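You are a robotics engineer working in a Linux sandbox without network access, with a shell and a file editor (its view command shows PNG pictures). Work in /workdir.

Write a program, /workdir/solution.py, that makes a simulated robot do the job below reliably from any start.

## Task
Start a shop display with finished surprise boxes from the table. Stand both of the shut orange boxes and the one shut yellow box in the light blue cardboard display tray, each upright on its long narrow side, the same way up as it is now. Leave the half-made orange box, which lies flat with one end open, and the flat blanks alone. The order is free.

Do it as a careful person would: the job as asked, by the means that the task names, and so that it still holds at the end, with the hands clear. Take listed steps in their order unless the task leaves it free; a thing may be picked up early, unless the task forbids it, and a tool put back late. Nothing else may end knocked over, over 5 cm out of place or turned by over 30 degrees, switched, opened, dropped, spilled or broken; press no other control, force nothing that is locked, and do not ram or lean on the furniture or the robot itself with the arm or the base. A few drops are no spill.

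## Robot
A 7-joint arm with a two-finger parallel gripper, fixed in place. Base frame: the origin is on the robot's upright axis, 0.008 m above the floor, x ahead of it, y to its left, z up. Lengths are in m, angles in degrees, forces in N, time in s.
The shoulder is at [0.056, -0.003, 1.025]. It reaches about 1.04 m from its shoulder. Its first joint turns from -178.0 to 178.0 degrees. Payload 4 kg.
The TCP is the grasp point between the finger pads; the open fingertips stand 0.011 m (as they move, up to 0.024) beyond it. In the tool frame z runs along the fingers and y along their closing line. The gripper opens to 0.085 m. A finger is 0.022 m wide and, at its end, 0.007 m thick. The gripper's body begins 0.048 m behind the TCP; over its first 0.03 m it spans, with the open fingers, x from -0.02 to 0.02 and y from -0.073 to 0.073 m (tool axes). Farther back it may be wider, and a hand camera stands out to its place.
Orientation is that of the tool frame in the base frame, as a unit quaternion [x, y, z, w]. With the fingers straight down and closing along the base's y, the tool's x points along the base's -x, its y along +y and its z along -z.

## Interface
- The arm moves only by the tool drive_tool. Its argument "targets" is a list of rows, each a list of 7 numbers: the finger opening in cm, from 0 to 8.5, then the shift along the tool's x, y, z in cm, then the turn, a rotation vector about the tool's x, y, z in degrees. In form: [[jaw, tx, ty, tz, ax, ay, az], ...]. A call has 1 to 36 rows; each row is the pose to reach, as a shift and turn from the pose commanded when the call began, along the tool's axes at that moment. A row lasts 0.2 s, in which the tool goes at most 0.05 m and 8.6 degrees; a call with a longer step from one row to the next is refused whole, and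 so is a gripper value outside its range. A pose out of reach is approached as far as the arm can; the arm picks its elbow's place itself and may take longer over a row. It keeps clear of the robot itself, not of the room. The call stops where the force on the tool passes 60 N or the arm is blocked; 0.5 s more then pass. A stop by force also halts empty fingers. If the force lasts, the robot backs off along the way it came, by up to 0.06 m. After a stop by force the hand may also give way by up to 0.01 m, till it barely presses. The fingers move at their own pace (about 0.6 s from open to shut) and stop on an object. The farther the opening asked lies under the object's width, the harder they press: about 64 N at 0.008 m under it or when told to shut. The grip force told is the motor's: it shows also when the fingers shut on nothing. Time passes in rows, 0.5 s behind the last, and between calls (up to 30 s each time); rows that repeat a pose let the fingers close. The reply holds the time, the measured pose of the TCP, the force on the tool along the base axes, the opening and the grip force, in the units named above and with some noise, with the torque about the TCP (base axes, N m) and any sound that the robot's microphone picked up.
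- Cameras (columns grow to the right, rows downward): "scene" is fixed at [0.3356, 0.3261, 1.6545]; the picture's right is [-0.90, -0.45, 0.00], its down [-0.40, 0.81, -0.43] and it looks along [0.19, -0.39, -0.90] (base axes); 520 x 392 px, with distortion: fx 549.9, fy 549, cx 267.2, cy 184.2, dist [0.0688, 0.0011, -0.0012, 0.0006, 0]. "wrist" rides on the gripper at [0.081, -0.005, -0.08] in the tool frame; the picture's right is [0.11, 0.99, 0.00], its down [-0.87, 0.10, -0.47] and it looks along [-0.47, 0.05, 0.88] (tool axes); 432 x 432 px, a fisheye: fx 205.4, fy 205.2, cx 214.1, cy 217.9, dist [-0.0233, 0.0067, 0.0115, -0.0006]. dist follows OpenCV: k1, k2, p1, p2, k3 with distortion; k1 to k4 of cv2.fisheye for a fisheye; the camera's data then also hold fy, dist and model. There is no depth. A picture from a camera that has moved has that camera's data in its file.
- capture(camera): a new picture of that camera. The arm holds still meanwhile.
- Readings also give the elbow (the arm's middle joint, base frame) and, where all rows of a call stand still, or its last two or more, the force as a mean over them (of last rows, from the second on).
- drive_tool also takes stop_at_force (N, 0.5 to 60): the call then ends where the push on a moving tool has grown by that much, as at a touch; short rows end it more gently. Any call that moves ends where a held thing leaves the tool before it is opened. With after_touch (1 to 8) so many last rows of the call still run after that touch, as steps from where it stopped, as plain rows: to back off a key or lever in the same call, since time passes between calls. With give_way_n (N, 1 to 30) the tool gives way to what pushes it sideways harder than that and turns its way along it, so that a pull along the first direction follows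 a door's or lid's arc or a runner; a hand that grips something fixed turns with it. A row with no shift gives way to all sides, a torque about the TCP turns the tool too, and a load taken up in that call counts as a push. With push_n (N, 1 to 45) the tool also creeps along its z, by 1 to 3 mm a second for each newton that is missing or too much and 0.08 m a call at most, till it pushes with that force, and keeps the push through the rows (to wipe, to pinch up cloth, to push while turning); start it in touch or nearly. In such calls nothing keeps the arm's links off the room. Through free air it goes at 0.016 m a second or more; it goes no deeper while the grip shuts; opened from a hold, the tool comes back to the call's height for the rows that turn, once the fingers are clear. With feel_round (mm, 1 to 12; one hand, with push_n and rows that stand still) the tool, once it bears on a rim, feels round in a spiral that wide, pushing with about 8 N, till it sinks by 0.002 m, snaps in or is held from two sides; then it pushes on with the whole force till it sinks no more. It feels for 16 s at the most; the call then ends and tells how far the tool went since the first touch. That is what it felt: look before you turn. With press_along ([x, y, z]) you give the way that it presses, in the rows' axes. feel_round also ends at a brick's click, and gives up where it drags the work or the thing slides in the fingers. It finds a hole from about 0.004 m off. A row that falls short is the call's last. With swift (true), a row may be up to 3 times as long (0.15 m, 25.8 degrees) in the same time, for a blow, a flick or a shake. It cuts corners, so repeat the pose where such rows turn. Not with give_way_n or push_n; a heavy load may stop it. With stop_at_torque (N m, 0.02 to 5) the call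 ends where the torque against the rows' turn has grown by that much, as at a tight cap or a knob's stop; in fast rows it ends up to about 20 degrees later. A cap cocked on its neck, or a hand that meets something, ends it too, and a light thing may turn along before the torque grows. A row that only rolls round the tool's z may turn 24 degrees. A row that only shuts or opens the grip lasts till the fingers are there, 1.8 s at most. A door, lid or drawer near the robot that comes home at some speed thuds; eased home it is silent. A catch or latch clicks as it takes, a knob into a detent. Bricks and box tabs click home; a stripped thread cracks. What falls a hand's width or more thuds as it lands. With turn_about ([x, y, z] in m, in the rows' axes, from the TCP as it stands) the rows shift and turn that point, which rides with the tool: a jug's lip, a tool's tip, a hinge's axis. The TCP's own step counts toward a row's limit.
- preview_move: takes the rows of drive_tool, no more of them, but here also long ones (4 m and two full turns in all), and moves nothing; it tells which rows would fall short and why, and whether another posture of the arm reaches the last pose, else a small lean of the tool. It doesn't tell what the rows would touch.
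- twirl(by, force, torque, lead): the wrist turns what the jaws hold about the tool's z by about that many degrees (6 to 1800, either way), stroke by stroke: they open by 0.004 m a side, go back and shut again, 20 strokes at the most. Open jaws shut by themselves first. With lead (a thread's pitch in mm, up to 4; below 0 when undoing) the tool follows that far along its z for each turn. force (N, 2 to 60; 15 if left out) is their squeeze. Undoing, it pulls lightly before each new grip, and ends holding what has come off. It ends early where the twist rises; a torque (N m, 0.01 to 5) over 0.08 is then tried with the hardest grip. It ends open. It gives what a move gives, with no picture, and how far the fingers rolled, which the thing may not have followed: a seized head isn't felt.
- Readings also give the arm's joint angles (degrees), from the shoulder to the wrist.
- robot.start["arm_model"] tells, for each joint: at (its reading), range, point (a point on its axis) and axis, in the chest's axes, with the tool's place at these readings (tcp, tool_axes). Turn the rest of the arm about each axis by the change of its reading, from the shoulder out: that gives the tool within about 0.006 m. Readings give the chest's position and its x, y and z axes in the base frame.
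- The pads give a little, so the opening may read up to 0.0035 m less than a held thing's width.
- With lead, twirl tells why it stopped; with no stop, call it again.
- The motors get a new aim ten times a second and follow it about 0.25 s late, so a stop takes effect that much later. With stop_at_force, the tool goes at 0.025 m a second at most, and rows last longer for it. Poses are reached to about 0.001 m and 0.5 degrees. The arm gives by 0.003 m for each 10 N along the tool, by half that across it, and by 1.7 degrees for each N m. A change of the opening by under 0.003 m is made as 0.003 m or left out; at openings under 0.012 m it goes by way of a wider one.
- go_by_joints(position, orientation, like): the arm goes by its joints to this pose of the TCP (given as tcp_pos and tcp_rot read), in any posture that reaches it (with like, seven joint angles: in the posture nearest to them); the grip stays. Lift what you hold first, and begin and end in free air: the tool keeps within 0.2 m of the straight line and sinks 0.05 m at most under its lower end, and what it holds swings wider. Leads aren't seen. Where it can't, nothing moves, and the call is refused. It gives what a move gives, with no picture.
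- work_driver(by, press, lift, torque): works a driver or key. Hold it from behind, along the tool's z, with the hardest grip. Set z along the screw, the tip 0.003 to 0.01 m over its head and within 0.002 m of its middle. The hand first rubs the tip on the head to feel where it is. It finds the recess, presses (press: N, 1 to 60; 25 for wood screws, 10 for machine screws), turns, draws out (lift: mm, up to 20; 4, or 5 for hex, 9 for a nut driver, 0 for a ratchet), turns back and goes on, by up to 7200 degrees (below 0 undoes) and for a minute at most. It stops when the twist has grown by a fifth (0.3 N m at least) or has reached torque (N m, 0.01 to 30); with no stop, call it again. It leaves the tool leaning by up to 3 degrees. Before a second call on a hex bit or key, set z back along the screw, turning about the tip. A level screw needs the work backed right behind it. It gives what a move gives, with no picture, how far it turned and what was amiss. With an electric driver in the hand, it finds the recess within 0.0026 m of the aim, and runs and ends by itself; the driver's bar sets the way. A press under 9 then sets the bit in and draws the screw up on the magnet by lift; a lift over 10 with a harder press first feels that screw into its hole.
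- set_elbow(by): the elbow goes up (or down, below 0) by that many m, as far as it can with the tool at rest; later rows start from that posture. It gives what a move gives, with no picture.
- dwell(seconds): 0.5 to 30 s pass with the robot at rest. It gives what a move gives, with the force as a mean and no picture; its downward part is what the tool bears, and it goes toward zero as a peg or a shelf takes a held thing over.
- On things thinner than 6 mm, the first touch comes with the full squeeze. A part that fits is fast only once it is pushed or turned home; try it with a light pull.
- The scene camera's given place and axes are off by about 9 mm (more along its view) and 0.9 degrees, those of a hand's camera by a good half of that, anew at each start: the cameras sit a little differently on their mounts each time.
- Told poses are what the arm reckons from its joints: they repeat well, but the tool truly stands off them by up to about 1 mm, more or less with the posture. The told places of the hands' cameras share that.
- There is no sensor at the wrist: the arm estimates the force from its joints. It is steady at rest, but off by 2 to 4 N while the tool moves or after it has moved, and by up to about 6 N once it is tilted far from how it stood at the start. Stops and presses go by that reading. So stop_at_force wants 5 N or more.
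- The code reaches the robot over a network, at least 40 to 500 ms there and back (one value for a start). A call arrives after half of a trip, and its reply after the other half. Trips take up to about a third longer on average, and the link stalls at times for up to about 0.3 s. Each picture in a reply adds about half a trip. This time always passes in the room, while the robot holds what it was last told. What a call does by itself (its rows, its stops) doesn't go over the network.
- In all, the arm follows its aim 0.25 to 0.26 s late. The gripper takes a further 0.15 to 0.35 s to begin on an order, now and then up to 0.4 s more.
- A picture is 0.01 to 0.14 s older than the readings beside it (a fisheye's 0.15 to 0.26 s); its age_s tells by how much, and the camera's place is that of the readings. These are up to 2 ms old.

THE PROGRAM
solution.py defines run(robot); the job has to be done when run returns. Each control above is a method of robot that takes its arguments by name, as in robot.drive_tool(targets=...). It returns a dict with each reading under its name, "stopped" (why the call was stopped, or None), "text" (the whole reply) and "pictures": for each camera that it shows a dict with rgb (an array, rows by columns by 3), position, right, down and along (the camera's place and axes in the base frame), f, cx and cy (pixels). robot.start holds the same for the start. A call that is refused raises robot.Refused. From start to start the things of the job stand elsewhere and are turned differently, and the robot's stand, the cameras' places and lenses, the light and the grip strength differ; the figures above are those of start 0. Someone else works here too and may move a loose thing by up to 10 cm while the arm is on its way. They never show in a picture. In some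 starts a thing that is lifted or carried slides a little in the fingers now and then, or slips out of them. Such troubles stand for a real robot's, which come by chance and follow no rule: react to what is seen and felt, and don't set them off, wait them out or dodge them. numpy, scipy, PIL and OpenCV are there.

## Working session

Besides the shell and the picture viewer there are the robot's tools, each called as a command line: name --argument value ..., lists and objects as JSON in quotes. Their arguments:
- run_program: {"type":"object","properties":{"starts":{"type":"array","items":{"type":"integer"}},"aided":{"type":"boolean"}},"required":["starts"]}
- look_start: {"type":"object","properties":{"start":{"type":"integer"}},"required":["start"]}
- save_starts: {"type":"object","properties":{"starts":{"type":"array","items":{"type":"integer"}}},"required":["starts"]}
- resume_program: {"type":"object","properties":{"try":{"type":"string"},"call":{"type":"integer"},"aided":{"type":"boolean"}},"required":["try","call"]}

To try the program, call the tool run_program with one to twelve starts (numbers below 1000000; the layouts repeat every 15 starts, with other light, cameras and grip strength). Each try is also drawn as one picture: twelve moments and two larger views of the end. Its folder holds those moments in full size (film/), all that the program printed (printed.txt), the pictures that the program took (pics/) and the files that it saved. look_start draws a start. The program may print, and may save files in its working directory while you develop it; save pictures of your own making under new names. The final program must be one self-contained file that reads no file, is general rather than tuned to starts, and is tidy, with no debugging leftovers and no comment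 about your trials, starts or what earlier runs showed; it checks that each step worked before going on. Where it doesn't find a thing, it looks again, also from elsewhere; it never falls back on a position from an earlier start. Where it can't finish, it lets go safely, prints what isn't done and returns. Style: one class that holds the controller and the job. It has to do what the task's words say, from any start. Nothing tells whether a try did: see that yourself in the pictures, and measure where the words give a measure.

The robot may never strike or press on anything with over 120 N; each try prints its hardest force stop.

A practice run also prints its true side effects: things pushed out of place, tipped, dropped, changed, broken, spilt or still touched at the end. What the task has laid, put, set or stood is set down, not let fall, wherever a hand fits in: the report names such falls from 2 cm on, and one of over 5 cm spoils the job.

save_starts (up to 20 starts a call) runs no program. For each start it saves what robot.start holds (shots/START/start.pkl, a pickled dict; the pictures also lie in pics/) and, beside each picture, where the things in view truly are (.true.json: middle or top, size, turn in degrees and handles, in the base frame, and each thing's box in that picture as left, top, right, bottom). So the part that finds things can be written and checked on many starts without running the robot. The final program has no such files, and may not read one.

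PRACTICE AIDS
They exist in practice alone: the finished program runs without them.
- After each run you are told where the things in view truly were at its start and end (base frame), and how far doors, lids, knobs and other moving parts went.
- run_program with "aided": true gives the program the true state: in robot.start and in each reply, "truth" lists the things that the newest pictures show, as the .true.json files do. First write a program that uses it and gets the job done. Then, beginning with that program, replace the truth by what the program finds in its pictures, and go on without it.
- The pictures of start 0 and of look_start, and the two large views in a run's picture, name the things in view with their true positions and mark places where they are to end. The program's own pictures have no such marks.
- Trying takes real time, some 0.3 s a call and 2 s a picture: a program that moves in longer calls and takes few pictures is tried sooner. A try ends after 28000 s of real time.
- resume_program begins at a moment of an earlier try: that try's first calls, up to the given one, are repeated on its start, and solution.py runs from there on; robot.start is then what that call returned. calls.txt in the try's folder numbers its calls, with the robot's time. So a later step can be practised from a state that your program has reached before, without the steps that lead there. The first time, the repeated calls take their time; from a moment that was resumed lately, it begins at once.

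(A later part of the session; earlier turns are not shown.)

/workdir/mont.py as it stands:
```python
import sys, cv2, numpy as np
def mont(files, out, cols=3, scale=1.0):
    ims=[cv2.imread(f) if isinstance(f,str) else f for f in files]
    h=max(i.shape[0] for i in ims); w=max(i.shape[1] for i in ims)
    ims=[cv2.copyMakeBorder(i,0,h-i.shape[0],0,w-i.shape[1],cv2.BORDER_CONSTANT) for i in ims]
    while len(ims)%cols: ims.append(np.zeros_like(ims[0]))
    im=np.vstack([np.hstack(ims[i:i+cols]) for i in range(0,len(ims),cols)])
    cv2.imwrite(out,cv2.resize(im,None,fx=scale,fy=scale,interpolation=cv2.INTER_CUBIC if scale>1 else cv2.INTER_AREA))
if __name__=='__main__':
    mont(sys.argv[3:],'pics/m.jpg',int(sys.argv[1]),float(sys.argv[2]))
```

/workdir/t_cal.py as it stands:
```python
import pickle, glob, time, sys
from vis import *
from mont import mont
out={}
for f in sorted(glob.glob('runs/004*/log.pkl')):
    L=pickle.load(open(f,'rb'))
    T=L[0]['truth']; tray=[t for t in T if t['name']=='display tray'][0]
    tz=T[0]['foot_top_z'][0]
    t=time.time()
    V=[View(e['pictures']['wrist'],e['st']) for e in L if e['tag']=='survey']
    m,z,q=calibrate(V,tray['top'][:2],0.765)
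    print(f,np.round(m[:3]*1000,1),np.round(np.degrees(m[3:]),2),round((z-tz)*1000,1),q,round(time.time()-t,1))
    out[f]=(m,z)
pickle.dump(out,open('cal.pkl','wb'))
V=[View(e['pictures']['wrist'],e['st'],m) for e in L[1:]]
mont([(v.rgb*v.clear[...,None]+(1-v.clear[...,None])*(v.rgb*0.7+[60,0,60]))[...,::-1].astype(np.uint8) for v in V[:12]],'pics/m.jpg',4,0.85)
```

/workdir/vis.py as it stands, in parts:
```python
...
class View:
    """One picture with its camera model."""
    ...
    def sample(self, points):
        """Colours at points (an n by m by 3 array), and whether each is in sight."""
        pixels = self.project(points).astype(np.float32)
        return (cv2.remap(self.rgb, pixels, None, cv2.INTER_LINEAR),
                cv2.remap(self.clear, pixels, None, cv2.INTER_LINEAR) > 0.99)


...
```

run_program --starts '[9,10,11,12,13,14,15,19]' --aided true

```text
start 9: the program ran to its end; ended at 158 s after 102 calls; force stops 0; side effects: none; picture: runs/005_start9/film.png
truly, at the start (base frame, m): surprise box middle [0.648, 0.109, 0.792], turned 105.0 degrees; display tray top [0.72, -0.015, 0.761], turned -92.0 degrees; surprise box middle [0.636, 0.168, 0.792], turned -95.0 degrees; surprise box middle [0.58, -0.042, 0.792], turned -2.0 degrees; surprise box middle [0.626, 0.224, 0.792], turned -93.0 degrees; leftmost orange surprise box lid middle [0.604, 0.097, 0.792], turned to -0.0 degrees (shut 0.0, open 100.0); surprise box middle [0.629, 0.252, 0.792], turned -89.0 degrees; surprise box middle [0.627, 0.277, 0.792], turned -88.0 degrees; surprise box middle [0.627, 0.302, 0.792], turned -89.0 degrees; surprise box middle [0.63, 0.326, 0.792], turned -89.0 degrees
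truly, at the end (base frame, m): surprise box middle [0.72, -0.053, 0.793], turned -92.0 degrees; display tray top [0.72, -0.015, 0.761], turned -92.0 degrees; surprise box middle [0.72, -0.015, 0.793], turned 89.0 degrees; surprise box middle [0.72, 0.024, 0.793], turned -92.0 degrees; rightmost orange surprise box lid middle [0.674, -0.014, 0.793], turned to 0.0 degrees (shut 0.0, open 100.0); display tray middle [0.72, -0.015, 0.814], turned -92.0 degrees; half-made box top lid tab middle [0.65, -0.149, 0.781], turned to 90.0 degrees (shut 0.0, open 90.0); half-made box top lid middle [0.653, -0.144, 0.772], turned to -0.0 degrees (shut 0.0, open 100.0); leftmost orange flat box blank top left dust flap middle [0.736, -0.14, 0.761], turned to -0.0 degrees (shut -30.0, open 110.0); charm bead middle [0.833, -0.041, 0.767], turned -91.0 degrees; half-made box front panel middle [0.632, -0.183, 0.783], turned to 90.0 degrees (shut 1.0, open 179.0); pink hair tie middle [0.832, -0.075, 0.761]; short elastic cord middle [0.833, -0.073, 0.761]; leftmost orange flat box blank front panel middle [0.692, -0.173, 0.762], turned to 3.0 degrees (shut 1.0, open 179.0); half-made box barcode panel middle [0.604, -0.169, 0.772], turned to 90.0 degrees (shut 1.0, open 179.0); toy horse middle [0.828, 0.091, 0.763], turned -73.0 degrees
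truly, parts that move: leftmost orange surprise box lid turns from 0 (shut) to 100 (open) degrees: -0 at the start, -0 to -0 on the way, 0 at the end; yellow surprise box lid turns from 0 (shut) to 100 (open) degrees: 0 at the start, 0 to 0 on the way, 0 at the end; half-made box top lid tab turns from 0 (shut) to 90 (open) degrees: 90 at the start, 90 to 90 on the way, 90 at the end; half-made box top lid turns from 0 (shut) to 100 (open) degrees: -0 at the start, -0 to -0 on the way, -0 at the end; leftmost orange flat box blank top left dust flap turns from -30 (shut) to 110 (open) degrees: -0 at the start, -0 to -0 on the way, -0 at the end; half-made box front panel turns from 1 (shut) to 179 (open) degrees: 90 at the start, 90 to 90 on the way, 90 at the end; leftmost orange flat box blank front panel turns from 1 (shut) to 179 (open) degrees: 3 at the start, 3 to 3 on the way, 3 at the end; half-made box barcode panel turns from 1 (shut) to 179 (open) degrees: 90 at the start, 90 to 90 on the way, 90 at the end

start 10: the program ran to its end; ended at 141 s after 100 calls; force stops 0; side effects: none; picture: runs/005_start10/film.png
truly, at the start (base frame, m): surprise box middle [0.613, 0.14, 0.789], turned 83.0 degrees; display tray top [0.705, 0.011, 0.758], turned -90.0 degrees; surprise box middle [0.614, 0.191, 0.789], turned -93.0 degrees; surprise box middle [0.565, -0.021, 0.789], turned 0.0 degrees; half-made box bottom flap tab middle [0.593, -0.221, 0.782], turned to 0.0 degrees (shut 0.0, open 90.0); half-made box bottom flap middle [0.599, -0.208, 0.781], turned to 90.0 degrees (shut 0.0, open 100.0); half-made box barcode panel middle [0.594, -0.147, 0.769], turned to 90.0 degrees (shut 1.0, open 179.0); half-made box front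 panel middle [0.622, -0.16, 0.78], turned to 90.0 degrees (shut 1.0, open 179.0); rightmost orange flat box blank bottom flap tab middle [0.617, -0.256, 0.761], turned to 0.0 degrees (shut 0.0, open 90.0); rightmost orange flat box blank bottom flap middle [0.629, -0.247, 0.761], turned to 90.0 degrees (shut 0.0, open 100.0); half-made box top lid tab middle [0.639, -0.125, 0.778], turned to 90.0 degrees (shut 0.0, open 90.0); half-made box side panel middle [0.651, -0.174, 0.771], turned to 90.0 degrees (shut 3.0, open 90.0); half-made box top lid middle [0.642, -0.12, 0.769], turned to -0.0 degrees (shut 0.0, open 100.0)
truly, at the end (base frame, m): surprise box middle [0.705, -0.026, 0.79], turned -90.0 degrees; surprise box middle [0.706, 0.012, 0.79], turned -90.0 degrees; surprise box middle [0.704, 0.049, 0.79], turned 90.0 degrees; yellow surprise box lid middle [0.659, 0.049, 0.79], turned to 0.0 degrees (shut 0.0, open 100.0); display tray middle [0.705, 0.011, 0.81], turned -90.0 degrees; half-made box top lid tab middle [0.639, -0.125, 0.778], turned to 90.0 degrees (shut 0.0, open 90.0); half-made box top lid middle [0.642, -0.12, 0.769], turned to -0.0 degrees (shut 0.0, open 100.0); leftmost orange flat box blank top left dust flap middle [0.725, -0.114, 0.758], turned to -0.0 degrees (shut -30.0, open 110.0); charm bead middle [0.818, -0.011, 0.764], turned -90.0 degrees; toy bottle middle [0.827, 0.045, 0.762], turned 20.0 degrees; half-made box front panel middle [0.622, -0.16, 0.78], turned to 90.0 degrees (shut 1.0, open 179.0); pink hair tie middle [0.818, -0.046, 0.758]; short elastic cord middle [0.82, -0.044, 0.758]; leftmost orange flat box blank front panel middle [0.682, -0.149, 0.759], turned to 3.0 degrees (shut 1.0, open 179.0); half-made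 box barcode panel middle [0.594, -0.147, 0.769], turned to 90.0 degrees (shut 1.0, open 179.0); half-made box side panel middle [0.651, -0.174, 0.771], turned to 90.0 degrees (shut 3.0, open 90.0)
truly, parts that move: half-made box bottom flap tab turns from 0 (shut) to 90 (open) degrees: 0 at the start, 0 to 0 on the way, 0 at the end; half-made box bottom flap turns from 0 (shut) to 100 (open) degrees: 90 at the start, 90 to 90 on the way, 90 at the end; half-made box barcode panel turns from 1 (shut) to 179 (open) degrees: 90 at the start, 90 to 90 on the way, 90 at the end; half-made box front panel turns from 1 (shut) to 179 (open) degrees: 90 at the start, 90 to 90 on the way, 90 at the end; rightmost orange flat box blank bottom flap tab turns from 0 (shut) to 90 (open) degrees: 0 at the start, 0 to 0 on the way, 0 at the end; rightmost orange flat box blank bottom flap turns from 0 (shut) to 100 (open) degrees: 90 at the start, 90 to 90 on the way, 90 at the end; half-made box top lid tab turns from 0 (shut) to 90 (open) degrees: 90 at the start, 90 to 90 on the way, 90 at the end; half-made box side panel turns from 3 (shut) to 90 (open) degrees: 90 at the start, 90 to 90 on the way, 90 at the end

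start 11: the program ran to its end; ended at 167 s after 106 calls; force stops 0; side effects: none; picture: runs/005_start11/film.png
truly, at the start (base frame, m): surprise box middle [0.61, 0.165, 0.782], turned 84.0 degrees; display tray top [0.709, 0.041, 0.751], turned -89.0 degrees; surprise box middle [0.617, 0.221, 0.782], turned -92.0 degrees; surprise box middle [0.581, 0.076, 0.782], turned 30.0 degrees; half-made box bottom flap tab middle [0.599, -0.191, 0.775], turned to 0.0 degrees (shut 0.0, open 90.0); half-made box bottom flap middle [0.605, -0.178, 0.775], turned to 90.0 degrees (shut 0.0, open 100.0); half-made box barcode panel middle [0.599, -0.117, 0.763], turned to 90.0 degrees (shut 1.0, open 179.0); half-made box front panel middle [0.628, -0.13, 0.774], turned to 90.0 degrees (shut 1.0, open 179.0); half-made box top lid tab middle [0.644, -0.095, 0.771], turned to 90.0 degrees (shut 0.0, open 90.0); half-made box side panel middle [0.656, -0.144, 0.765], turned to 90.0 degrees (shut 3.0, open 90.0); rightmost orange flat box blank bottom flap tab middle [0.624, -0.226, 0.754], turned to 0.0 degrees (shut 0.0, open 90.0); rightmost orange flat box blank bottom flap middle [0.635, -0.217, 0.754], turned to 90.0 degrees (shut 0.0, open 100.0); rightmost orange flat box blank front panel middle [0.677, -0.185, 0.755], turned to 8.0 degrees (shut 1.0, open 179.0); leftmost orange flat box blank front panel middle [0.688, -0.118, 0.752], turned to 3.0 degrees (shut 1.0, open 179.0); rightmost orange flat box blank top left dust flap middle [0.704, -0.136, 0.755], turned to -0.0 degrees (shut -30.0, open 110.0); leftmost orange flat box blank side panel middle [0.699, -0.157, 0.752], turned to 3.0 degrees (shut 3.0, open 90.0)
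truly, at the end (base frame, m): surprise box middle [0.71, 0.001, 0.784], turned -89.0 degrees; surprise box middle [0.71, 0.041, 0.784], turned -89.0 degrees; surprise box middle [0.709, 0.082, 0.784], turned 91.0 degrees; yellow surprise box lid middle [0.664, 0.08, 0.784], turned to 0.0 degrees (shut 0.0, open 100.0); display tray middle [0.71, 0.041, 0.808], turned -89.0 degrees; half-made box top lid tab middle [0.644, -0.095, 0.771], turned to 90.0 degrees (shut 0.0, open 90.0); half-made box top lid middle [0.647, -0.09, 0.762], turned to -0.0 degrees (shut 0.0, open 100.0); leftmost orange flat box blank top left dust flap middle [0.73, -0.083, 0.751], turned to -0.0 degrees (shut -30.0, open 110.0); charm bead middle [0.823, 0.02, 0.758], turned -89.0 degrees; toy bottle middle [0.828, 0.089, 0.756], turned 27.0 degrees; half-made box front panel middle [0.628, -0.13, 0.774], turned to 90.0 degrees (shut 1.0, open 179.0); pink hair tie middle [0.823, -0.014, 0.752]; short elastic cord middle [0.825, -0.012, 0.751]; leftmost orange flat box blank front panel middle [0.688, -0.118, 0.752], turned to 3.0 degrees (shut 1.0, open 179.0); half-made box barcode panel middle [0.599, -0.117, 0.763], turned to 90.0 degrees (shut 1.0, open 179.0); toy horse middle [0.827, 0.114, 0.754], turned -107.0 degrees
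truly, parts that move: half-made box bottom flap tab turns from 0 (shut) to 90 (open) degrees: 0 at the start, 0 to 0 on the way, 0 at the end; half-made box bottom flap turns from 0 (shut) to 100 (open) degrees: 90 at the start, 90 to 90 on the way, 90 at the end; half-made box barcode panel turns from 1 (shut) to 179 (open) degrees: 90 at the start, 90 to 90 on the way, 90 at the end; half-made box front panel turns from 1 (shut) to 179 (open) degrees: 90 at the start, 90 to 90 on the way, 90 at the end; half-made box top lid tab turns from 0 (shut) to 90 (open) degrees: 90 at the start, 90 to 90 on the way, 90 at the end; half-made box side panel turns from 3 (shut) to 90 (open) degrees: 90 at the start, 90 to 90 on the way, 90 at the end; rightmost orange flat box blank bottom flap tab turns from 0 (shut) to 90 (open) degrees: 0 at the start, 0 to 0 on the way, 0 at the end; rightmost orange flat box blank bottom flap turns from 0 (shut) to 100 (open) degrees: 90 at the start, 90 to 90 on the way, 90 at the end

start 12: the program ran to its end; ended at 224 s after 178 calls; force stops 0; side effects: blank orange was pushed out of place; display tray was pushed out of place; card was pushed out of place; charm bead was pushed out of place; blank orange was pushed out of place; box yellow was dropped, not set down; picture: runs/005_start12/film.png
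truly, at the start (base frame, m): surprise box middle [0.678, 0.104, 0.773], turned -75.0 degrees; display tray top [0.733, -0.023, 0.742], turned -90.0 degrees; surprise box middle [0.699, 0.181, 0.773], turned -91.0 degrees; surprise box middle [0.615, -0.04, 0.773], turned -32.0 degrees; half-made box bottom flap tab middle [0.619, -0.253, 0.766], turned to 0.0 degrees (shut 0.0, open 90.0); half-made box bottom flap middle [0.625, -0.24, 0.765], turned to 90.0 degrees (shut 0.0, open 100.0)
truly, at the end (base frame, m): surprise box middle [0.766, -0.233, 0.775], turned -91.0 degrees; display tray top [0.769, -0.192, 0.742], turned -91.0 degrees; surprise box middle [0.75, -0.09, 0.773], turned 93.0 degrees; surprise box middle [0.757, -0.14, 0.775], turned 82.0 degrees; rightmost orange surprise box lid middle [0.705, -0.094, 0.773], turned to 0.0 degrees (shut 0.0, open 100.0); yellow surprise box lid middle [0.712, -0.134, 0.775], turned to 0.0 degrees (shut 0.0, open 100.0); charm bead middle [0.838, -0.067, 0.749], turned -25.0 degrees; toy bottle middle [0.854, 0.018, 0.746], turned -6.0 degrees; display tray middle [0.769, -0.192, 0.8], turned -91.0 degrees; pink hair tie middle [0.855, -0.091, 0.742]; toy horse middle [0.855, 0.067, 0.745], turned -100.0 degrees; toy telescope middle [0.911, 0.004, 0.751], turned -63.0 degrees; rightmost green surprise box lid tab middle [0.672, 0.205, 0.773], turned to 90.0 degrees (shut 0.0, open 90.0); toy key ring middle [0.907, -0.064, 0.744], turned -48.0 degrees; half-made box top lid tab middle [0.68, -0.25, 0.762], turned to 90.0 degrees (shut 0.0, open 90.0); picture card middle [0.879, -0.149, 0.75], turned -8.0 degrees
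truly, parts that move: half-made box bottom flap tab turns from 0 (shut) to 90 (open) degrees: 0 at the start, 0 to 0 on the way, 0 at the end; half-made box bottom flap turns from 0 (shut) to 100 (open) degrees: 90 at the start, 89.9 to 90 on the way, 89.9 at the end; half-made box top lid tab turns from 0 (shut) to 90 (open) degrees: 90 at the start, 90 to 90 on the way, 90 at the end; half-made box top lid turns from 0 (shut) to 100 (open) degrees: -0 at the start, -0 to -0 on the way, -0 at the end; leftmost orange flat box blank top left dust flap turns from -30 (shut) to 110 (open) degrees: -0 at the start, -0.4 to -0 on the way, -0.4 at the end; half-made box front panel turns from 1 (shut) to 179 (open) degrees: 90 at the start, 90 to 90 on the way, 90 at the end; leftmost orange flat box blank front panel turns from 1 (shut) to 179 (open) degrees: 3 at the start, 3 to 3 on the way, 3 at the end; half-made box barcode panel turns from 1 (shut) to 179 (open) degrees: 90 at the start, 90 to 90 on the way, 90 at the end
0.064], 'yaw': 81.0, 'tilt': 1, 'foot_top_z': [0.84, 0.905]}
move 171.9 [0.7583, -0.1365, 0.8978] 0.0344 ['out of reach, approached as far as the arm can: row 1 (row 1: joint 7 at its end (1 is at the shoulder); short by 0.005 m and 1.0 degrees)', 'heard: thud']
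move 174.1 [0.7568, -0.1355, 0.9079] 0.0344 ['out of reach, approached as far as the arm can: row 1 (row 1: joint 7 at its end (1 is at the shoulder); short by 0.011 m and 0.0 degrees)']
move 183.1 [0.7575, -0.1371, 0.8945] 0.0344 ['out of reach, approached as far as the arm can: row 1 (row 1: joint 7 at its end (1 is at the shoulder); short by 0.008 m and 0.0 degrees)']
empty {'name': 'surprise box', 'centre': [0.759, -0.137, 0.873], 'size': [0.02, 0.088, 0.064], 'yaw': 81.0, 'tilt': 1, 'foot_top_z': [0.84, 0.905]} {'name': 'surprise box', 'centre': [0.759, -0.138, 0.775], 'size': [0.02, 0.088, 0.064], 'yaw': 80.0, 'tilt': 0, 'foot_top_z': [0.743, 0.807]}
down 193.7 [0.7594, -0.1382, 0.8106] 0.0344 ["stopped in row 16: the force on the tool changed by as much as was asked; the commanded pose now lies on the row's line, as far along as the tool got"]
carry 202.2 [0.7595, -0.1406, 0.8729] 0.0195 ['out of reach, approached as far as the arm can: row 1 (row 1: joint 7 at its end (1 is at the shoulder); short by 0.006 m and 2.0 degrees)']
move 204.7 [0.7573, -0.1404, 0.8937] 0.0195 ['out of reach, approached as far as the arm can: row 2 (row 2: joint 7 at its end (1 is at the shoulder); short by 0.008 m and 0.0 degrees)']
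lost {'name': 'surprise box', 'centre': [0.757, -0.141, 0.858], 'size': [0.02, 0.088, 0.064], 'yaw': 82.0, 'tilt': 1, 'foot_top_z': [0.826, 0.891]}
move 207.5 [0.7562, -0.1404, 0.8984] 0.0344 ['out of reach, approached as far as the arm can: row 1 (row 1: joint 7 at its end (1 is at the shoulder); short by 0.004 m and 1.0 degrees)']
move 209.8 [0.7548, -0.1399, 0.9067] 0.0344 ['out of reach, approached as far as the arm can: row 1 (row 1: joint 7 at its end (1 is at the shoulder); short by 0.018 m and 1.0 degrees)']
move 219.4 [0.7562, -0.1413, 0.8904] 0.0344 ['out of reach, approached as far as the arm can: row 1 (row 1: joint 7 at its end (1 is at the shoulder); short by 0.01 m and 0.0 degrees)']
empty {'name': 'surprise box', 'centre': [0.757, -0.141, 0.858], 'size': [0.02, 0.088, 0.064], 'yaw': 82.0, 'tilt': 1, 'foot_top_z': [0.826, 0.891]} {'name': 'surprise box', 'centre': [0.757, -0.14, 0.775], 'size': [0.02, 0.088, 0.064], 'yaw': 82.0, 'tilt': 0, 'foot_top_z': [0.743, 0.807]}

start 13: the program ran to its end; ended at 146 s after 102 calls; force stops 0; side effects: none; picture: runs/005_start13/film.png
truly, at the start (base frame, m): surprise box middle [0.638, 0.12, 0.774], turned -91.0 degrees; display tray top [0.747, -0.002, 0.743], turned -91.0 degrees; surprise box middle [0.66, 0.181, 0.774], turned -94.0 degrees; surprise box middle [0.605, -0.066, 0.774], turned 177.0 degrees; half-made box bottom flap tab middle [0.629, -0.231, 0.768], turned to 0.0 degrees (shut 0.0, open 90.0); half-made box bottom flap middle [0.636, -0.218, 0.767], turned to 90.0 degrees (shut 0.0, open 100.0); half-made box barcode panel middle [0.632, -0.157, 0.755], turned to 90.0 degrees (shut 1.0, open 179.0); half-made box front panel middle [0.66, -0.171, 0.766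], turned to 90.0 degrees (shut 1.0, open 179.0); half-made box top lid tab middle [0.678, -0.136, 0.764], turned to 90.0 degrees (shut 0.0, open 90.0); rightmost orange flat box blank bottom flap tab middle [0.653, -0.266, 0.746], turned to 0.0 degrees (shut 0.0, open 90.0); rightmost orange flat box blank bottom flap middle [0.665, -0.258, 0.747], turned to 90.0 degrees (shut 0.0, open 100.0); half-made box side panel middle [0.688, -0.185, 0.757], turned to 90.0 degrees (shut 3.0, open 90.0); half-made box top lid middle [0.68, -0.131, 0.754], turned to -0.0 degrees (shut 0.0, open 100.0); rightmost orange flat box blank bottom right dust  middle [0.69, -0.289, 0.745], turned to 0.0 degrees (shut -30.0, open 110.0); rightmost orange flat box blank front panel middle [0.708, -0.227, 0.748], turned to 8.0 degrees (shut 1.0, open 179.0)
truly, at the end (base frame, m): surprise box middle [0.747, -0.041, 0.776], turned 89.0 degrees; surprise box middle [0.75, -0.002, 0.776], turned 89.0 degrees; surprise box middle [0.748, 0.035, 0.776], turned -91.0 degrees; rightmost orange surprise box lid middle [0.704, -0.002, 0.776], turned to 0.0 degrees (shut 0.0, open 100.0); leftmost orange surprise box lid middle [0.701, -0.041, 0.776], turned to 0.0 degrees (shut 0.0, open 100.0); display tray middle [0.747, -0.002, 0.796], turned -91.0 degrees; half-made box top lid tab middle [0.678, -0.136, 0.764], turned to 90.0 degrees (shut 0.0, open 90.0); half-made box top lid middle [0.68, -0.131, 0.754], turned to -0.0 degrees (shut 0.0, open 100.0); leftmost orange flat box blank top left dust flap middle [0.764, -0.127, 0.743], turned to -0.0 degrees (shut -30.0, open 110.0); charm bead middle [0.86, -0.026, 0.75], turned -91.0 degrees; half-made box front panel middle [0.66, -0.171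, 0.766], turned to 90.0 degrees (shut 1.0, open 179.0); pink hair tie middle [0.859, -0.061, 0.744]; short elastic cord middle [0.86, -0.058, 0.743]; leftmost orange flat box blank front panel middle [0.72, -0.16, 0.745], turned to 3.0 degrees (shut 1.0, open 179.0); half-made box barcode panel middle [0.632, -0.157, 0.755], turned to 90.0 degrees (shut 1.0, open 179.0); toy horse middle [0.857, 0.102, 0.746], turned -101.0 degrees
truly, parts that move: half-made box bottom flap tab turns from 0 (shut) to 90 (open) degrees: 0 at the start, 0 to 0 on the way, 0 at the end; half-made box bottom flap turns from 0 (shut) to 100 (open) degrees: 90 at the start, 90 to 90 on the way, 90 at the end; half-made box barcode panel turns from 1 (shut) to 179 (open) degrees: 90 at the start, 90 to 90 on the way, 90 at the end; half-made box front panel turns from 1 (shut) to 179 (open) degrees: 90 at the start, 90 to 90 on the way, 90 at the end; half-made box top lid tab turns from 0 (shut) to 90 (open) degrees: 90 at the start, 90 to 90 on the way, 90 at the end; rightmost orange flat box blank bottom flap tab turns from 0 (shut) to 90 (open) degrees: 0 at the start, 0 to 0 on the way, 0 at the end; rightmost orange flat box blank bottom flap turns from 0 (shut) to 100 (open) degrees: 90 at the start, 90 to 90 on the way, 90 at the end; half-made box side panel turns from 3 (shut) to 90 (open) degrees: 90 at the start, 90 to 90 on the way, 90 at the end

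start 14: the program ran to its end; ended at 144 s after 98 calls; force stops 0; side effects: none; picture: runs/005_start14/film.png
truly, at the start (base frame, m): surprise box middle [0.674, 0.068, 0.78], turned -93.0 degrees; display tray top [0.719, -0.067, 0.749], turned -96.0 degrees; surprise box middle [0.626, 0.113, 0.78], turned -98.0 degrees; surprise box middle [0.576, -0.082, 0.78], turned -6.0 degrees
truly, at the end (base frame, m): surprise box middle [0.715, -0.105, 0.782], turned -96.0 degrees; surprise box middle [0.719, -0.067, 0.782], turned -96.0 degrees; surprise box middle [0.723, -0.031, 0.782], turned 84.0 degrees; yellow surprise box lid middle [0.678, -0.027, 0.782], turned to 0.0 degrees (shut 0.0, open 100.0); display tray middle [0.719, -0.067, 0.8], turned -96.0 degrees; half-made box top lid tab middle [0.638, -0.194, 0.77], turned to 90.0 degrees (shut 0.0, open 90.0); half-made box top lid middle [0.641, -0.19, 0.76], turned to -0.0 degrees (shut 0.0, open 100.0); leftmost orange flat box blank top left dust flap middle [0.725, -0.193, 0.749], turned to -0.0 degrees (shut -30.0, open 110.0); charm bead middle [0.829, -0.101, 0.756], turned -96.0 degrees; half-made box front panel middle [0.617, -0.227, 0.772], turned to 90.0 degrees (shut 1.0, open 179.0); toy bottle middle [0.845, -0.027, 0.754], turned 26.0 degrees; pink hair tie middle [0.825, -0.135, 0.75]; short elastic cord middle [0.827, -0.133, 0.749]; leftmost orange flat box blank front panel middle [0.678, -0.222, 0.751], turned to 3.0 degrees (shut 1.0, open 179.0); half-made box barcode panel middle [0.591, -0.211, 0.761], turned to 90.0 degrees (shut 1.0, open 179.0); toy horse middle [0.83, 0.019, 0.752], turned -105.0 degrees
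truly, parts that move: half-made box top lid tab turns from 0 (shut) to 90 (open) degrees: 90 at the start, 90 to 90 on the way, 90 at the end; half-made box top lid turns from 0 (shut) to 100 (open) degrees: -0 at the start, -0 to -0 on the way, -0 at the end; leftmost orange flat box blank top left dust flap turns from -30 (shut) to 110 (open) degrees: -0 at the start, -0 to -0 on the way, -0 at the end; half-made box front panel turns from 1 (shut) to 179 (open) degrees: 90 at the start, 90 to 90 on the way, 90 at the end; leftmost orange flat box blank front panel turns from 1 (shut) to 179 (open) degrees: 3 at the start, 3 to 3 on the way, 3 at the end; half-made box barcode panel turns from 1 (shut) to 179 (open) degrees: 90 at the start, 90 to 90 on the way, 90 at the end; rightmost orange flat box blank top left dust flap turns from -30 (shut) to 110 (open) degrees: -0 at the start, -0 to -0 on the way, -0 at the end; leftmost orange flat box blank top lid turns from 0 (shut) to 100 (open) degrees: 90 at the start, 90 to 90 on the way, 90 at the end

start 15: the program ran to its end; ended at 147 s after 102 calls; force stops 0; side effects: none; picture: runs/005_start15/film.png
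truly, at the start (base frame, m): surprise box middle [0.551, 0.155, 0.774], turned -92.0 degrees; display tray top [0.659, 0.032, 0.743], turned -92.0 degrees; surprise box middle [0.587, 0.208, 0.774], turned -94.0 degrees; surprise box middle [0.524, 0.076, 0.774], turned -6.0 degrees; yellow surprise box lid middle [0.528, 0.121, 0.774], turned to 0.0 degrees (shut 0.0, open 100.0); half-made box barcode panel middle [0.542, -0.122, 0.755], turned to 90.0 degrees (shut 1.0, open 179.0); half-made box top lid tab middle [0.588, -0.101, 0.763], turned to 90.0 degrees (shut 0.0, open 90.0); half-made box front panel middle [0.57, -0.136, 0.766], turned to 90.0 degrees (shut 1.0, open 179.0); half-made box top lid middle [0.591, -0.097, 0.754], turned to -0.0 degrees (shut 0.0, open 100.0); half-made box bottom flap middle [0.545, -0.183, 0.767], turned to 90.0 degrees (shut 0.0, open 100.0); half-made box bottom flap tab middle [0.539, -0.196, 0.768], turned to 0.0 degrees (shut 0.0, open 90.0); display tray middle [0.659, 0.032, 0.797], turned -92.0 degrees; leftmost orange flat box blank front panel middle [0.63, -0.126, 0.745], turned to 3.0 degrees (shut 1.0, open 179.0); rightmost orange flat box blank top left dust flap middle [0.646, -0.145, 0.747], turned to -0.0 degrees (shut -30.0, open 110.0); leftmost orange flat box blank top left dust flap middle [0.674, -0.093, 0.743], turned to -0.0 degrees (shut -30.0, open 110.0); rightmost orange flat box blank front panel middle [0.617, -0.192, 0.748], turned to 8.0 degrees (shut 1.0, open 179.0)
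truly, at the end (base frame, m): surprise box middle [0.659, -0.007, 0.776], turned -92.0 degrees; display tray top [0.661, 0.033, 0.743], turned -92.0 degrees; surprise box middle [0.66, 0.033, 0.776], turned -91.0 degrees; surprise box middle [0.662, 0.07, 0.776], turned 88.0 degrees; yellow surprise box lid middle [0.617, 0.072, 0.776], turned to 0.0 degrees (shut 0.0, open 100.0); display tray middle [0.661, 0.033, 0.797], turned -92.0 degrees; half-made box top lid tab middle [0.588, -0.101, 0.763], turned to 90.0 degrees (shut 0.0, open 90.0); half-made box top lid middle [0.591, -0.097, 0.754], turned to -0.0 degrees (shut 0.0, open 100.0); leftmost orange flat box blank top left dust flap middle [0.674, -0.093, 0.743], turned to -0.0 degrees (shut -30.0, open 110.0); charm bead middle [0.771, 0.007, 0.75], turned -91.0 degrees; half-made box front panel middle [0.57, -0.136, 0.766], turned to 90.0 degrees (shut 1.0, open 179.0); pink hair tie middle [0.77, -0.028, 0.744]; leftmost orange flat box blank front panel middle [0.63, -0.126, 0.745], turned to 3.0 degrees (shut 1.0, open 179.0); toy bottle middle [0.785, 0.093, 0.748], turned 31.0 degrees; half-made box barcode panel middle [0.542, -0.122, 0.755], turned to 90.0 degrees (shut 1.0, open 179.0); toy horse middle [0.771, 0.126, 0.746], turned -112.0 degrees
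truly, parts that move: yellow surprise box lid turns from 0 (shut) to 100 (open) degrees: 0 at the start, 0 to 0 on the way, 0 at the end; half-made box barcode panel turns from 1 (shut) to 179 (open) degrees: 90 at the start, 90 to 90 on the way, 90 at the end; half-made box top lid tab turns from 0 (shut) to 90 (open) degrees: 90 at the start, 90 to 90 on the way, 90 at the end; half-made box front panel turns from 1 (shut) to 179 (open) degrees: 90 at the start, 90 to 90 on the way, 90 at the end; half-made box top lid turns from 0 (shut) to 100 (open) degrees: -0 at the start, -0 to -0 on the way, -0 at the end; half-made box bottom flap turns from 0 (shut) to 100 (open) degrees: 90 at the start, 90 to 90 on the way, 90 at the end; half-made box bottom flap tab turns from 0 (shut) to 90 (open) degrees: 0 at the start, 0 to 0 on the way, 0 at the end; leftmost orange flat box blank front panel turns from 1 (shut) to 179 (open) degrees: 3 at the start, 3 to 3 on the way, 3 at the end

start 19: the program ran to its end; ended at 157 s after 106 calls; force stops 0; side effects: none; picture: runs/005_start19/film.png
truly, at the start (base frame, m): surprise box middle [0.65, 0.196, 0.776], turned 121.0 degrees; display tray top [0.746, 0.08, 0.745], turned -85.0 degrees; surprise box middle [0.642, 0.253, 0.776], turned -88.0 degrees; surprise box middle [0.605, 0.064, 0.776], turned -178.0 degrees; yellow surprise box lid middle [0.607, 0.019, 0.776], turned to 0.0 degrees (shut 0.0, open 100.0); half-made box bottom flap tab middle [0.651, -0.159, 0.769], turned to 0.0 degrees (shut 0.0, open 90.0); half-made box bottom flap middle [0.656, -0.146, 0.769], turned to 90.0 degrees (shut 0.0, open 100.0); half-made box barcode panel middle [0.647, -0.085, 0.757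], turned to 90.0 degrees (shut 1.0, open 179.0); half-made box front panel middle [0.676, -0.096, 0.767], turned to 90.0 degrees (shut 1.0, open 179.0); half-made box top lid tab middle [0.69, -0.06, 0.765], turned to 90.0 degrees (shut 0.0, open 90.0); half-made box top lid middle [0.692, -0.055, 0.756], turned to -0.0 degrees (shut 0.0, open 100.0); rightmost orange flat box blank bottom flap tab middle [0.678, -0.192, 0.748], turned to 0.0 degrees (shut 0.0, open 90.0); rightmost orange flat box blank bottom flap middle [0.689, -0.183, 0.748], turned to 90.0 degrees (shut 0.0, open 100.0)
truly, at the end (base frame, m): surprise box middle [0.752, 0.041, 0.777], turned 95.0 degrees; surprise box middle [0.748, 0.077, 0.777], turned 95.0 degrees; surprise box middle [0.744, 0.115, 0.777], turned -85.0 degrees; rightmost orange surprise box lid middle [0.703, 0.073, 0.777], turned to 0.0 degrees (shut 0.0, open 100.0); leftmost orange surprise box lid middle [0.706, 0.037, 0.777], turned to 0.0 degrees (shut 0.0, open 100.0); display tray middle [0.747, 0.078, 0.796], turned -85.0 degrees; half-made box top lid tab middle [0.69, -0.06, 0.765], turned to 90.0 degrees (shut 0.0, open 90.0); half-made box top lid middle [0.692, -0.055, 0.756], turned to -0.0 degrees (shut 0.0, open 100.0); leftmost orange flat box blank top left dust flap middle [0.775, -0.042, 0.745], turned to -0.0 degrees (shut -30.0, open 110.0); toy horse middle [0.852, 0.138, 0.748], turned -82.0 degrees; half-made box front panel middle [0.676, -0.096, 0.767], turned to 90.0 degrees (shut 1.0, open 179.0); leftmost orange flat box blank front panel middle [0.735, -0.08, 0.746], turned to 3.0 degrees (shut 1.0, open 179.0); half-made box barcode panel middle [0.647, -0.085, 0.757], turned to 90.0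 degrees (shut 1.0, open 179.0); toy dinosaur middle [0.833, 0.201, 0.749], turned -42.0 degrees; rightmost orange flat box blank top left dust flap middle [0.752, -0.097, 0.748], turned to -0.0 degrees (shut -30.0, open 110.0); leftmost orange flat box blank top lid middle [0.791, -0.079, 0.744], turned to 90.0 degrees (shut 0.0, open 100.0)
truly, parts that move: yellow surprise box lid turns from 0 (shut) to 100 (open) degrees: 0 at the start, 0 to 0 on the way, 0 at the end; half-made box bottom flap tab turns from 0 (shut) to 90 (open) degrees: 0 at the start, 0 to 0 on the way, 0 at the end; half-made box bottom flap turns from 0 (shut) to 100 (open) degrees: 90 at the start, 90 to 90 on the way, 90 at the end; half-made box barcode panel turns from 1 (shut) to 179 (open) degrees: 90 at the start, 90 to 90 on the way, 90 at the end; half-made box front panel turns from 1 (shut) to 179 (open) degrees: 90 at the start, 90 to 90 on the way, 90 at the end; half-made box top lid tab turns from 0 (shut) to 90 (open) degrees: 90 at the start, 90 to 90 on the way, 90 at the end; half-made box top lid turns from 0 (shut) to 100 (open) degrees: -0 at the start, -0 to -0 on the way, -0 at the end; rightmost orange flat box blank bottom flap tab turns from 0 (shut) to 90 (open) degrees: 0 at the start, 0 to 0 on the way, 0 at the end
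move 10.6 [0.6952, 0.2045, 0.9285] 0.0852 ['out of reach, approached as far as the arm can: row 4 (row 4: joint 4 at its end (1 is at the shoulder); short by 0.003 m and 7.0 degrees)']
```

```bash
cd /workdir; grep -v "^dwell" runs/005_start12/trace.txt | cut -c1-190 | sed -n 7,34p; sed -i 's/runs\/004\*/runs\/00[5]*/' t_cal.py; python3 t_cal.py | sed 's/np.float64//g'
```

```text
move 27.1 [0.679, -0.0238, 0.9313] 17.5 [-0.8, 0.8, 0.2] 0.0853 0.0 -152.5 1.298 []
move 27.9 [0.6834, -0.0236, 0.9323] 9.8 [1.4, 1.1, -0.1] 0.0853 0.1 -159.3 1.3001 []
move 29.8 [0.6766, 0.1041, 0.9015] 15.1 [0.7, -0.5, -1.1] 0.0336 0.1 -166.3 1.29 []
move 32.4 [0.6783, 0.1035, 0.8404] 15.1 [1.2, 2.2, 0.7] 0.0336 0.1 -165.1 1.2709 []
down 38.4 [0.6783, 0.1041, 0.7943] 15.1 [0.8, 1.9, -0.4] 0.0336 0.0 -164.4 1.251 []
grip 42.4 [0.6783, 0.1041, 0.7943] 15.1 [0.6, 2.1, -0.3] 0.0195 5.1 -164.4 1.251 []
lift 46.2 [0.6778, 0.104, 0.8726] 15.1 [1.0, 1.0, -1.2] 0.0195 5.3 -165.4 1.282 []
carry 50.2 [0.7329, -0.0645, 0.8726] 0.0 [1.4, 0.5, -1.1] 0.0195 5.0 -166.7 1.228 []
carry 52.4 [0.7329, -0.0645, 0.873] 0.0 [1.2, 0.6, 0.0] 0.0195 4.8 -166.8 1.2292 []
lower 54.1 [0.7329, -0.0646, 0.8072] 0.0 [0.1, -0.9, 1.1] 0.0195 5.0 -166.5 1.208 []
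set 58.0 [0.7333, -0.0643, 0.7957] -0.0 [0.1, -1.4, 4.1] 0.0195 5.5 -166.1 1.2031 []
grip 61.4 [0.7332, -0.0643, 0.7956] 0.0 [1.3, -1.5, -0.5] 0.0273 0.0 -166.1 1.2031 []
move 63.2 [0.7338, -0.0641, 0.8993] -0.1 [1.3, 0.9, -1.1] 0.0273 0.1 -168.2 1.2311 []
move 69.5 [0.7045, 0.1399, 0.9014] 149.1 [1.2, 0.9, -0.3] 0.0344 0.1 -44.6 1.259 []
move 70.9 [0.6989, 0.1811, 0.9017] 178.9 [1.1, 0.6, 0.3] 0.0344 0.2 -20.3 1.2529 []
move 73.4 [0.6996, 0.1812, 0.8397] 179.3 [0.5, -0.1, -0.7] 0.0344 0.1 -20.8 1.2328 []
down 77.3 [0.6997, 0.182, 0.8262] 179.3 [1.1, 0.7, 3.3] 0.0344 0.4 -21.1 1.2319 ["stopped in row 9: the force on the tool changed by as much as was asked; the commanded pose now lies on the 
grip 80.3 [0.6993, 0.1823, 0.8271] 178.9 [-1.2, 1.1, 1.4] 0.0185 0.1 -21.6 1.2312 []
grip 81.8 [0.6988, 0.1819, 0.8249] 178.9 [-0.6, 1.7, -1.0] 0.0344 0.0 -21.7 1.2312 []
move 83.0 [0.6993, 0.1811, 0.9019] 179.2 [0.7, 0.4, 0.4] 0.0344 0.0 -20.2 1.249 []
move 85.2 [0.699, 0.1832, 0.9019] 179.2 [0.2, 0.1, -0.1] 0.0344 0.0 -20.5 1.2518 []
move 87.6 [0.6991, 0.1834, 0.8414] 178.7 [1.8, 0.8, 0.8] 0.0344 0.1 -21.3 1.2371 []
down 91.7 [0.7002, 0.1835, 0.8258] 178.7 [0.2, 0.6, 2.8] 0.0344 0.0 -21.3 1.231 ["stopped in row 10: the force on the tool changed by as much as was asked; the commanded pose now lies on the
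grip 94.7 [0.6993, 0.183, 0.8268] 178.7 [0.9, 0.4, 4.3] 0.0185 0.3 -21.6 1.2307 []
grip 97.2 [0.6991, 0.1829, 0.8275] 178.7 [0.7, 0.4, 0.3] 0.0344 0.0 -21.5 1.2307 []
move 98.2 [0.6988, 0.1833, 0.8995] 179.2 [1.2, 1.0, -0.6] 0.0344 0.2 -20.2 1.2502 []
move 100.5 [0.6987, 0.1831, 0.9026] 179.2 [1.2, 0.0, 0.6] 0.0344 0.1 -20.2 1.2511 []
move 103.1 [0.6994, 0.183, 0.8396] 179.0 [0.7, -0.1, -0.8] 0.0344 0.1 -20.8 1.2359 []
runs/005_start10/log.pkl [ 4.7  2.4 -5. ] [-0.25 -0.06 -0.25] -0.6 (2377, 310, (0.38), (0.2), array([-0., -0., -0.])) 1.0
runs/005_start11/log.pkl [ 2.5 -0.1 -0.8] [ 0.09 -0.63 -0.22] -0.3 (2743, 291, (0.37), (0.1), array([0., 0., 0.])) 1.2
runs/005_start12/log.pkl [1.7 3.8 8.3] [-0.04 -0.39 -0.53] 0.4 (2120, 111, (0.35), (-0.0), array([-0., -0., -0.])) 1.0
runs/005_start13/log.pkl [ 6.8  0.7 -7.6] [-0.36 -0.06 -0.43] 0.5 (2985, 368, (0.37), (0.1), array([-0. ,  0. , -0.1])) 1.2
runs/005_start14/log.pkl [2.7 0.3 3.7] [ 0.33 -0.19  0.08] 0.7 (2636, 516, (0.39), (-0.0), array([-0. , -0. ,  0.1])) 1.5
runs/005_start15/log.pkl [-6.7  0.  -4.7] [0.05 0.49 0.02] 0.7 (1698, 315, (0.41), (-0.0), array([-0. , -0. ,  0.2])) 1.0
runs/005_start19/log.pkl [-0.4  5.   1.8] [-0.21 -0.18  0.19] 0.1 (4026, 512, (0.31), (0.4), array([-0. ,  0.1, -0.2])) 1.7
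runs/005_start9/log.pkl [5.1 0.2 0.1] [-0.06  0.41  0.83] 0.1 (2191, 453, (0.47), (-0.0), array([ 0. , -0.1, -0. ])) 1.2
```

```bash
cd /workdir; grep -v "^dwell" runs/005_start12/trace.txt | cut -c1-170 | sed -n 35,48p; python3 - <<'E'
import pickle
from vis import *
from mont import mont
ims=[]
for f,k in (('runs/005_start12/log.pkl',1),('runs/004_start6/log.pkl',0)):
    L=pickle.load(open(f,'rb'))
    for tag in ('look','hover','around'):
        e=[e for e in L if e['tag']==tag][k]; ims.append(e['pictures']['wrist']['rgb'][110:390,70:350,::-1])
    print([(t['centre'],t['yaw']) for t in e['truth'] if t['name']=='surprise box'][:6])
mont(ims,'pics/m.jpg',3,1.6)
E
```

```text
down 106.9 [0.7002, 0.1832, 0.8266] 178.9 [1.0, 1.0, 3.1] 0.0344 0.0 -20.7 1.231 ["stopped in row 9: the force on the tool changed by as much as was asked; the commanded 
grip 110.0 [0.6998, 0.1834, 0.8273] 179.0 [0.9, 1.5, 3.6] 0.0185 0.2 -21.0 1.2312 []
grip 111.6 [0.699, 0.183, 0.8253] 179.0 [0.9, 1.4, -0.1] 0.0336 0.0 -20.9 1.2291 []
move 112.6 [0.6989, 0.1827, 0.9025] 179.0 [0.4, 1.1, -0.5] 0.0336 0.1 -20.0 1.2529 []
move 114.9 [0.6978, 0.1843, 0.9018] 179.0 [-0.4, 0.8, -0.9] 0.0336 0.0 -20.4 1.253 []
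move 117.3 [0.6987, 0.1839, 0.84] 179.0 [1.5, 1.5, 0.1] 0.0336 0.1 -20.8 1.2371 []
down 121.9 [0.6994, 0.1844, 0.8211] 179.1 [0.7, 0.9, 2.7] 0.0336 0.2 -20.7 1.23 ["stopped in row 12: the force on the tool changed by as much as was asked; the commanded 
grip 124.9 [0.6986, 0.1844, 0.8216] 179.0 [0.7, 1.4, 4.1] 0.0195 5.7 -20.6 1.2298 []
lift 127.7 [0.6976, 0.1838, 0.8714] 179.1 [1.0, 1.2, -0.3] 0.0195 5.6 -20.4 1.2469 []
carry 133.8 [0.7268, 0.0184, 0.8721] 323.9 [0.7, 0.9, 0.1] 0.0195 6.2 130.3 1.222 []
carry 135.4 [0.7336, -0.0233, 0.8734] 359.8 [1.2, 1.4, 0.0] 0.0195 5.7 168.8 1.2112 []
carry 139.8 [0.7617, -0.1004, 0.8721] 358.4 [1.0, 0.8, 0.6] 0.0195 6.1 175.4 1.1061 ['out of reach, approached as far as the arm can: row 5 (row 5: joint 7 at its end (1 
move 140.8 [0.7603, -0.1006, 0.8866] 358.3 [0.3, -0.3, 0.3] 0.0195 6.3 174.9 1.114 ['out of reach, approached as far as the arm can: row 2 (row 2: joint 7 at its end (1 i
move 146.3 [0.6141, -0.04, 0.9033] 237.7 [1.2, 0.3, 0.2] 0.0344 0.1 18.3 1.1671 []
[([0.733, -0.065, 0.775], -90.0), ([0.699, 0.181, 0.773], -91.0), ([0.615, -0.04, 0.773], -32.0), ([0.744, 0.223, 0.773], -80.0), ([0.633, 0.215, 0.773], -91.0), ([0.736, 0.252, 0.773], -79.0)]
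[([0.534, 0.167, 0.779], -84.0), ([0.576, 0.209, 0.78], -78.0), ([0.52, 0.014, 0.779], 6.0), ([0.532, 0.284, 0.779], -85.0), ([0.531, 0.312, 0.779], -81.0)]
```

View /workdir/pics/m.jpg

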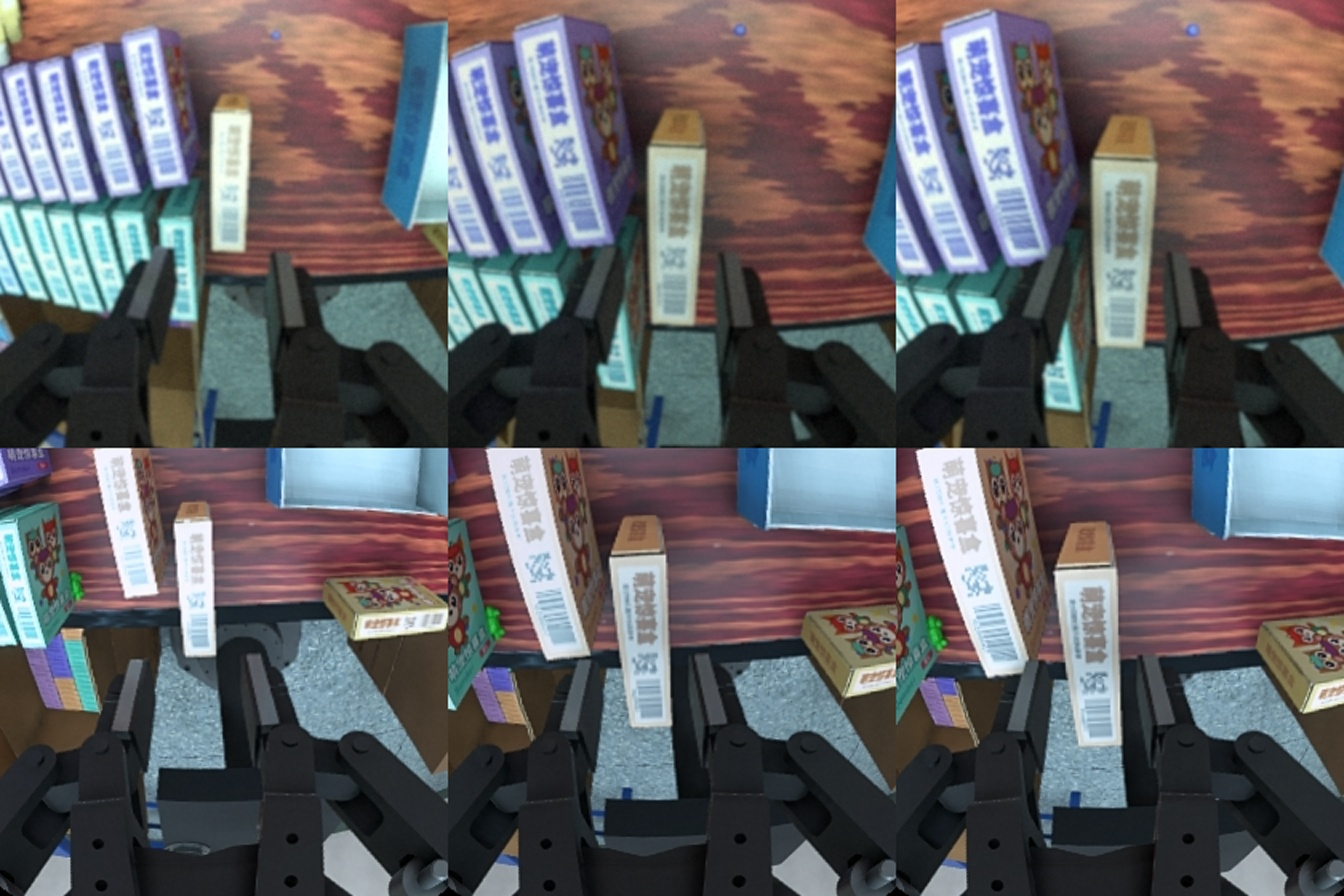

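```bash
cd /workdir; cat > t2.py <<'E'
import pickle, glob
from vis import *
from mont import mont
np.set_printoptions(suppress=True,linewidth=200)
for f in sorted(glob.glob('runs/00[45]*/log.pkl')):
    L=pickle.load(open(f,'rb'))
    B=lambda e:[t for t in e['truth'] if t['name']=='surprise box']
    sv=[e for e in L if e['tag']=='survey'][-1]
    mv=max(np.linalg.norm(np.subtract(a['centre'],b['centre'])) for a,b in zip(B(L[0])[:3],B(sv)[:3]))
    o=[]
    for e in L:
        if e['tag'] in('over',):
            b=min(B(e),key=lambda t:np.linalg.norm(np.subtract(t['centre'],e['st']['tcp_pos'])))
            d=Rot.from_quat(e['st']['tcp_rot']).inv().apply(np.subtract(b['centre'],e['st']['tcp_pos']))*1000
            o.append((int(round(d[0])),int(round(d[2])),b['tilt']))
    print(f[5:17],round(mv,3),o)
cal=pickle.load(open('cal.pkl','rb'))
f='runs/005_start11/log.pkl'; L=pickle.load(open(f,'rb')); m,z=cal[f]
e=[e for e in L if e['tag']=='look'][0]; v=View(e['pictures']['wrist'],e['st'],m)
ims=[]
for x in (0.007,-0.007):
    zz,yy=np.mgrid[-0.06:0.04:0.00025,-0.07:0.07:0.00025]
    im=v.sample(np.stack([zz*0+x,yy,zz],-1)@v.tool.T+v.tcp)[0]
    im=np.ascontiguousarray((255*(im/255)**0.5)[...,::-1].astype(np.uint8))
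    im[::40,::2]=(0,255,255); im[::2,::40]=(0,255,255); ims.append(im)
print(e['st']['opening'])
tr=[t for t in L[0]['truth'] if t['name']=='display tray'][0]; print(tr)
R=Rot.from_euler('z',tr['yaw']+90,degrees=True).as_matrix(); c=np.r_[tr['top'][:2],z]
V=[View(e['pictures']['wrist'],e['st'],m) for e in L if e['tag']=='survey']
zz,uu=np.mgrid[0.15:-0.05:-0.0005,-0.14:0.14:0.0005]
for v,P in ((V[0],np.stack([zz*0+tr['size'][1]/2+.002,-uu,zz],-1)),(V[4],np.stack([uu,zz*0+tr['size'][0]/2+.003,zz],-1))):
    im=np.ascontiguousarray(v.sample(P@R.T+c)[0][...,::-1].astype(np.uint8)); im[::20,::4]=(0,255,255); im[::4,::20]=(0,255,255); ims.append(im)
mont(ims,'pics/m.jpg',2,1.25)
E
python3 t2.py
```

```text
004_start1/l 0.0 [(-1, 22, 0), (1, 20, 1), (0, 22, 1)]
004_start2/l 0.0 [(-1, 21, 0), (-1, 21, 0), (0, 19, 1)]
004_start3/l 0.0 [(-1, 20, 0), (0, 22, 0), (0, 21, 0)]
004_start4/l 0.0 [(0, 22, 0), (0, 21, 1), (-1, 21, 0)]
004_start5/l 0.0 [(0, 21, 0), (0, 20, 1), (0, 20, 0)]
004_start6/l 0.0 [(0, 50, 0), (0, 32, 0), (-1, 20, 1), (1, 21, 0)]
004_start7/l 0.0 [(1, 23, 0), (-1, 21, 1), (0, 22, 0)]
004_start8/l 0.0 [(0, 22, 0), (0, 21, 0), (0, 21, 0)]
005_start10/ 0.0 [(0, 22, 0), (-1, 21, 0), (0, 22, 0)]
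005_start11/ 0.0 [(0, 21, 0), (0, 21, 0), (0, 21, 1)]
005_start12/ 0.0 [(0, 21, 0), (-1, 48, 1), (0, 21, 0), (1, 36, 0)]
005_start13/ 0.0 [(0, 20, 1), (-1, 21, 0), (0, 20, 0)]
005_start14/ 0.0 [(0, 21, 0), (1, 21, 0), (1, 20, 0)]
005_start15/ 0.0 [(-1, 25, 0), (1, 20, 0), (0, 21, 1)]
005_start19/ 0.0 [(0, 21, 1), (0, 21, 1), (0, 21, 1)]
005_start9/l 0.0 [(-1, 20, 0), (-1, 21, 0), (1, 21, 0)]
0.0343
{'name': 'display tray', 'top': [0.709, 0.041, 0.751], 'size': [0.142, 0.136], 'yaw': -89.0}
```

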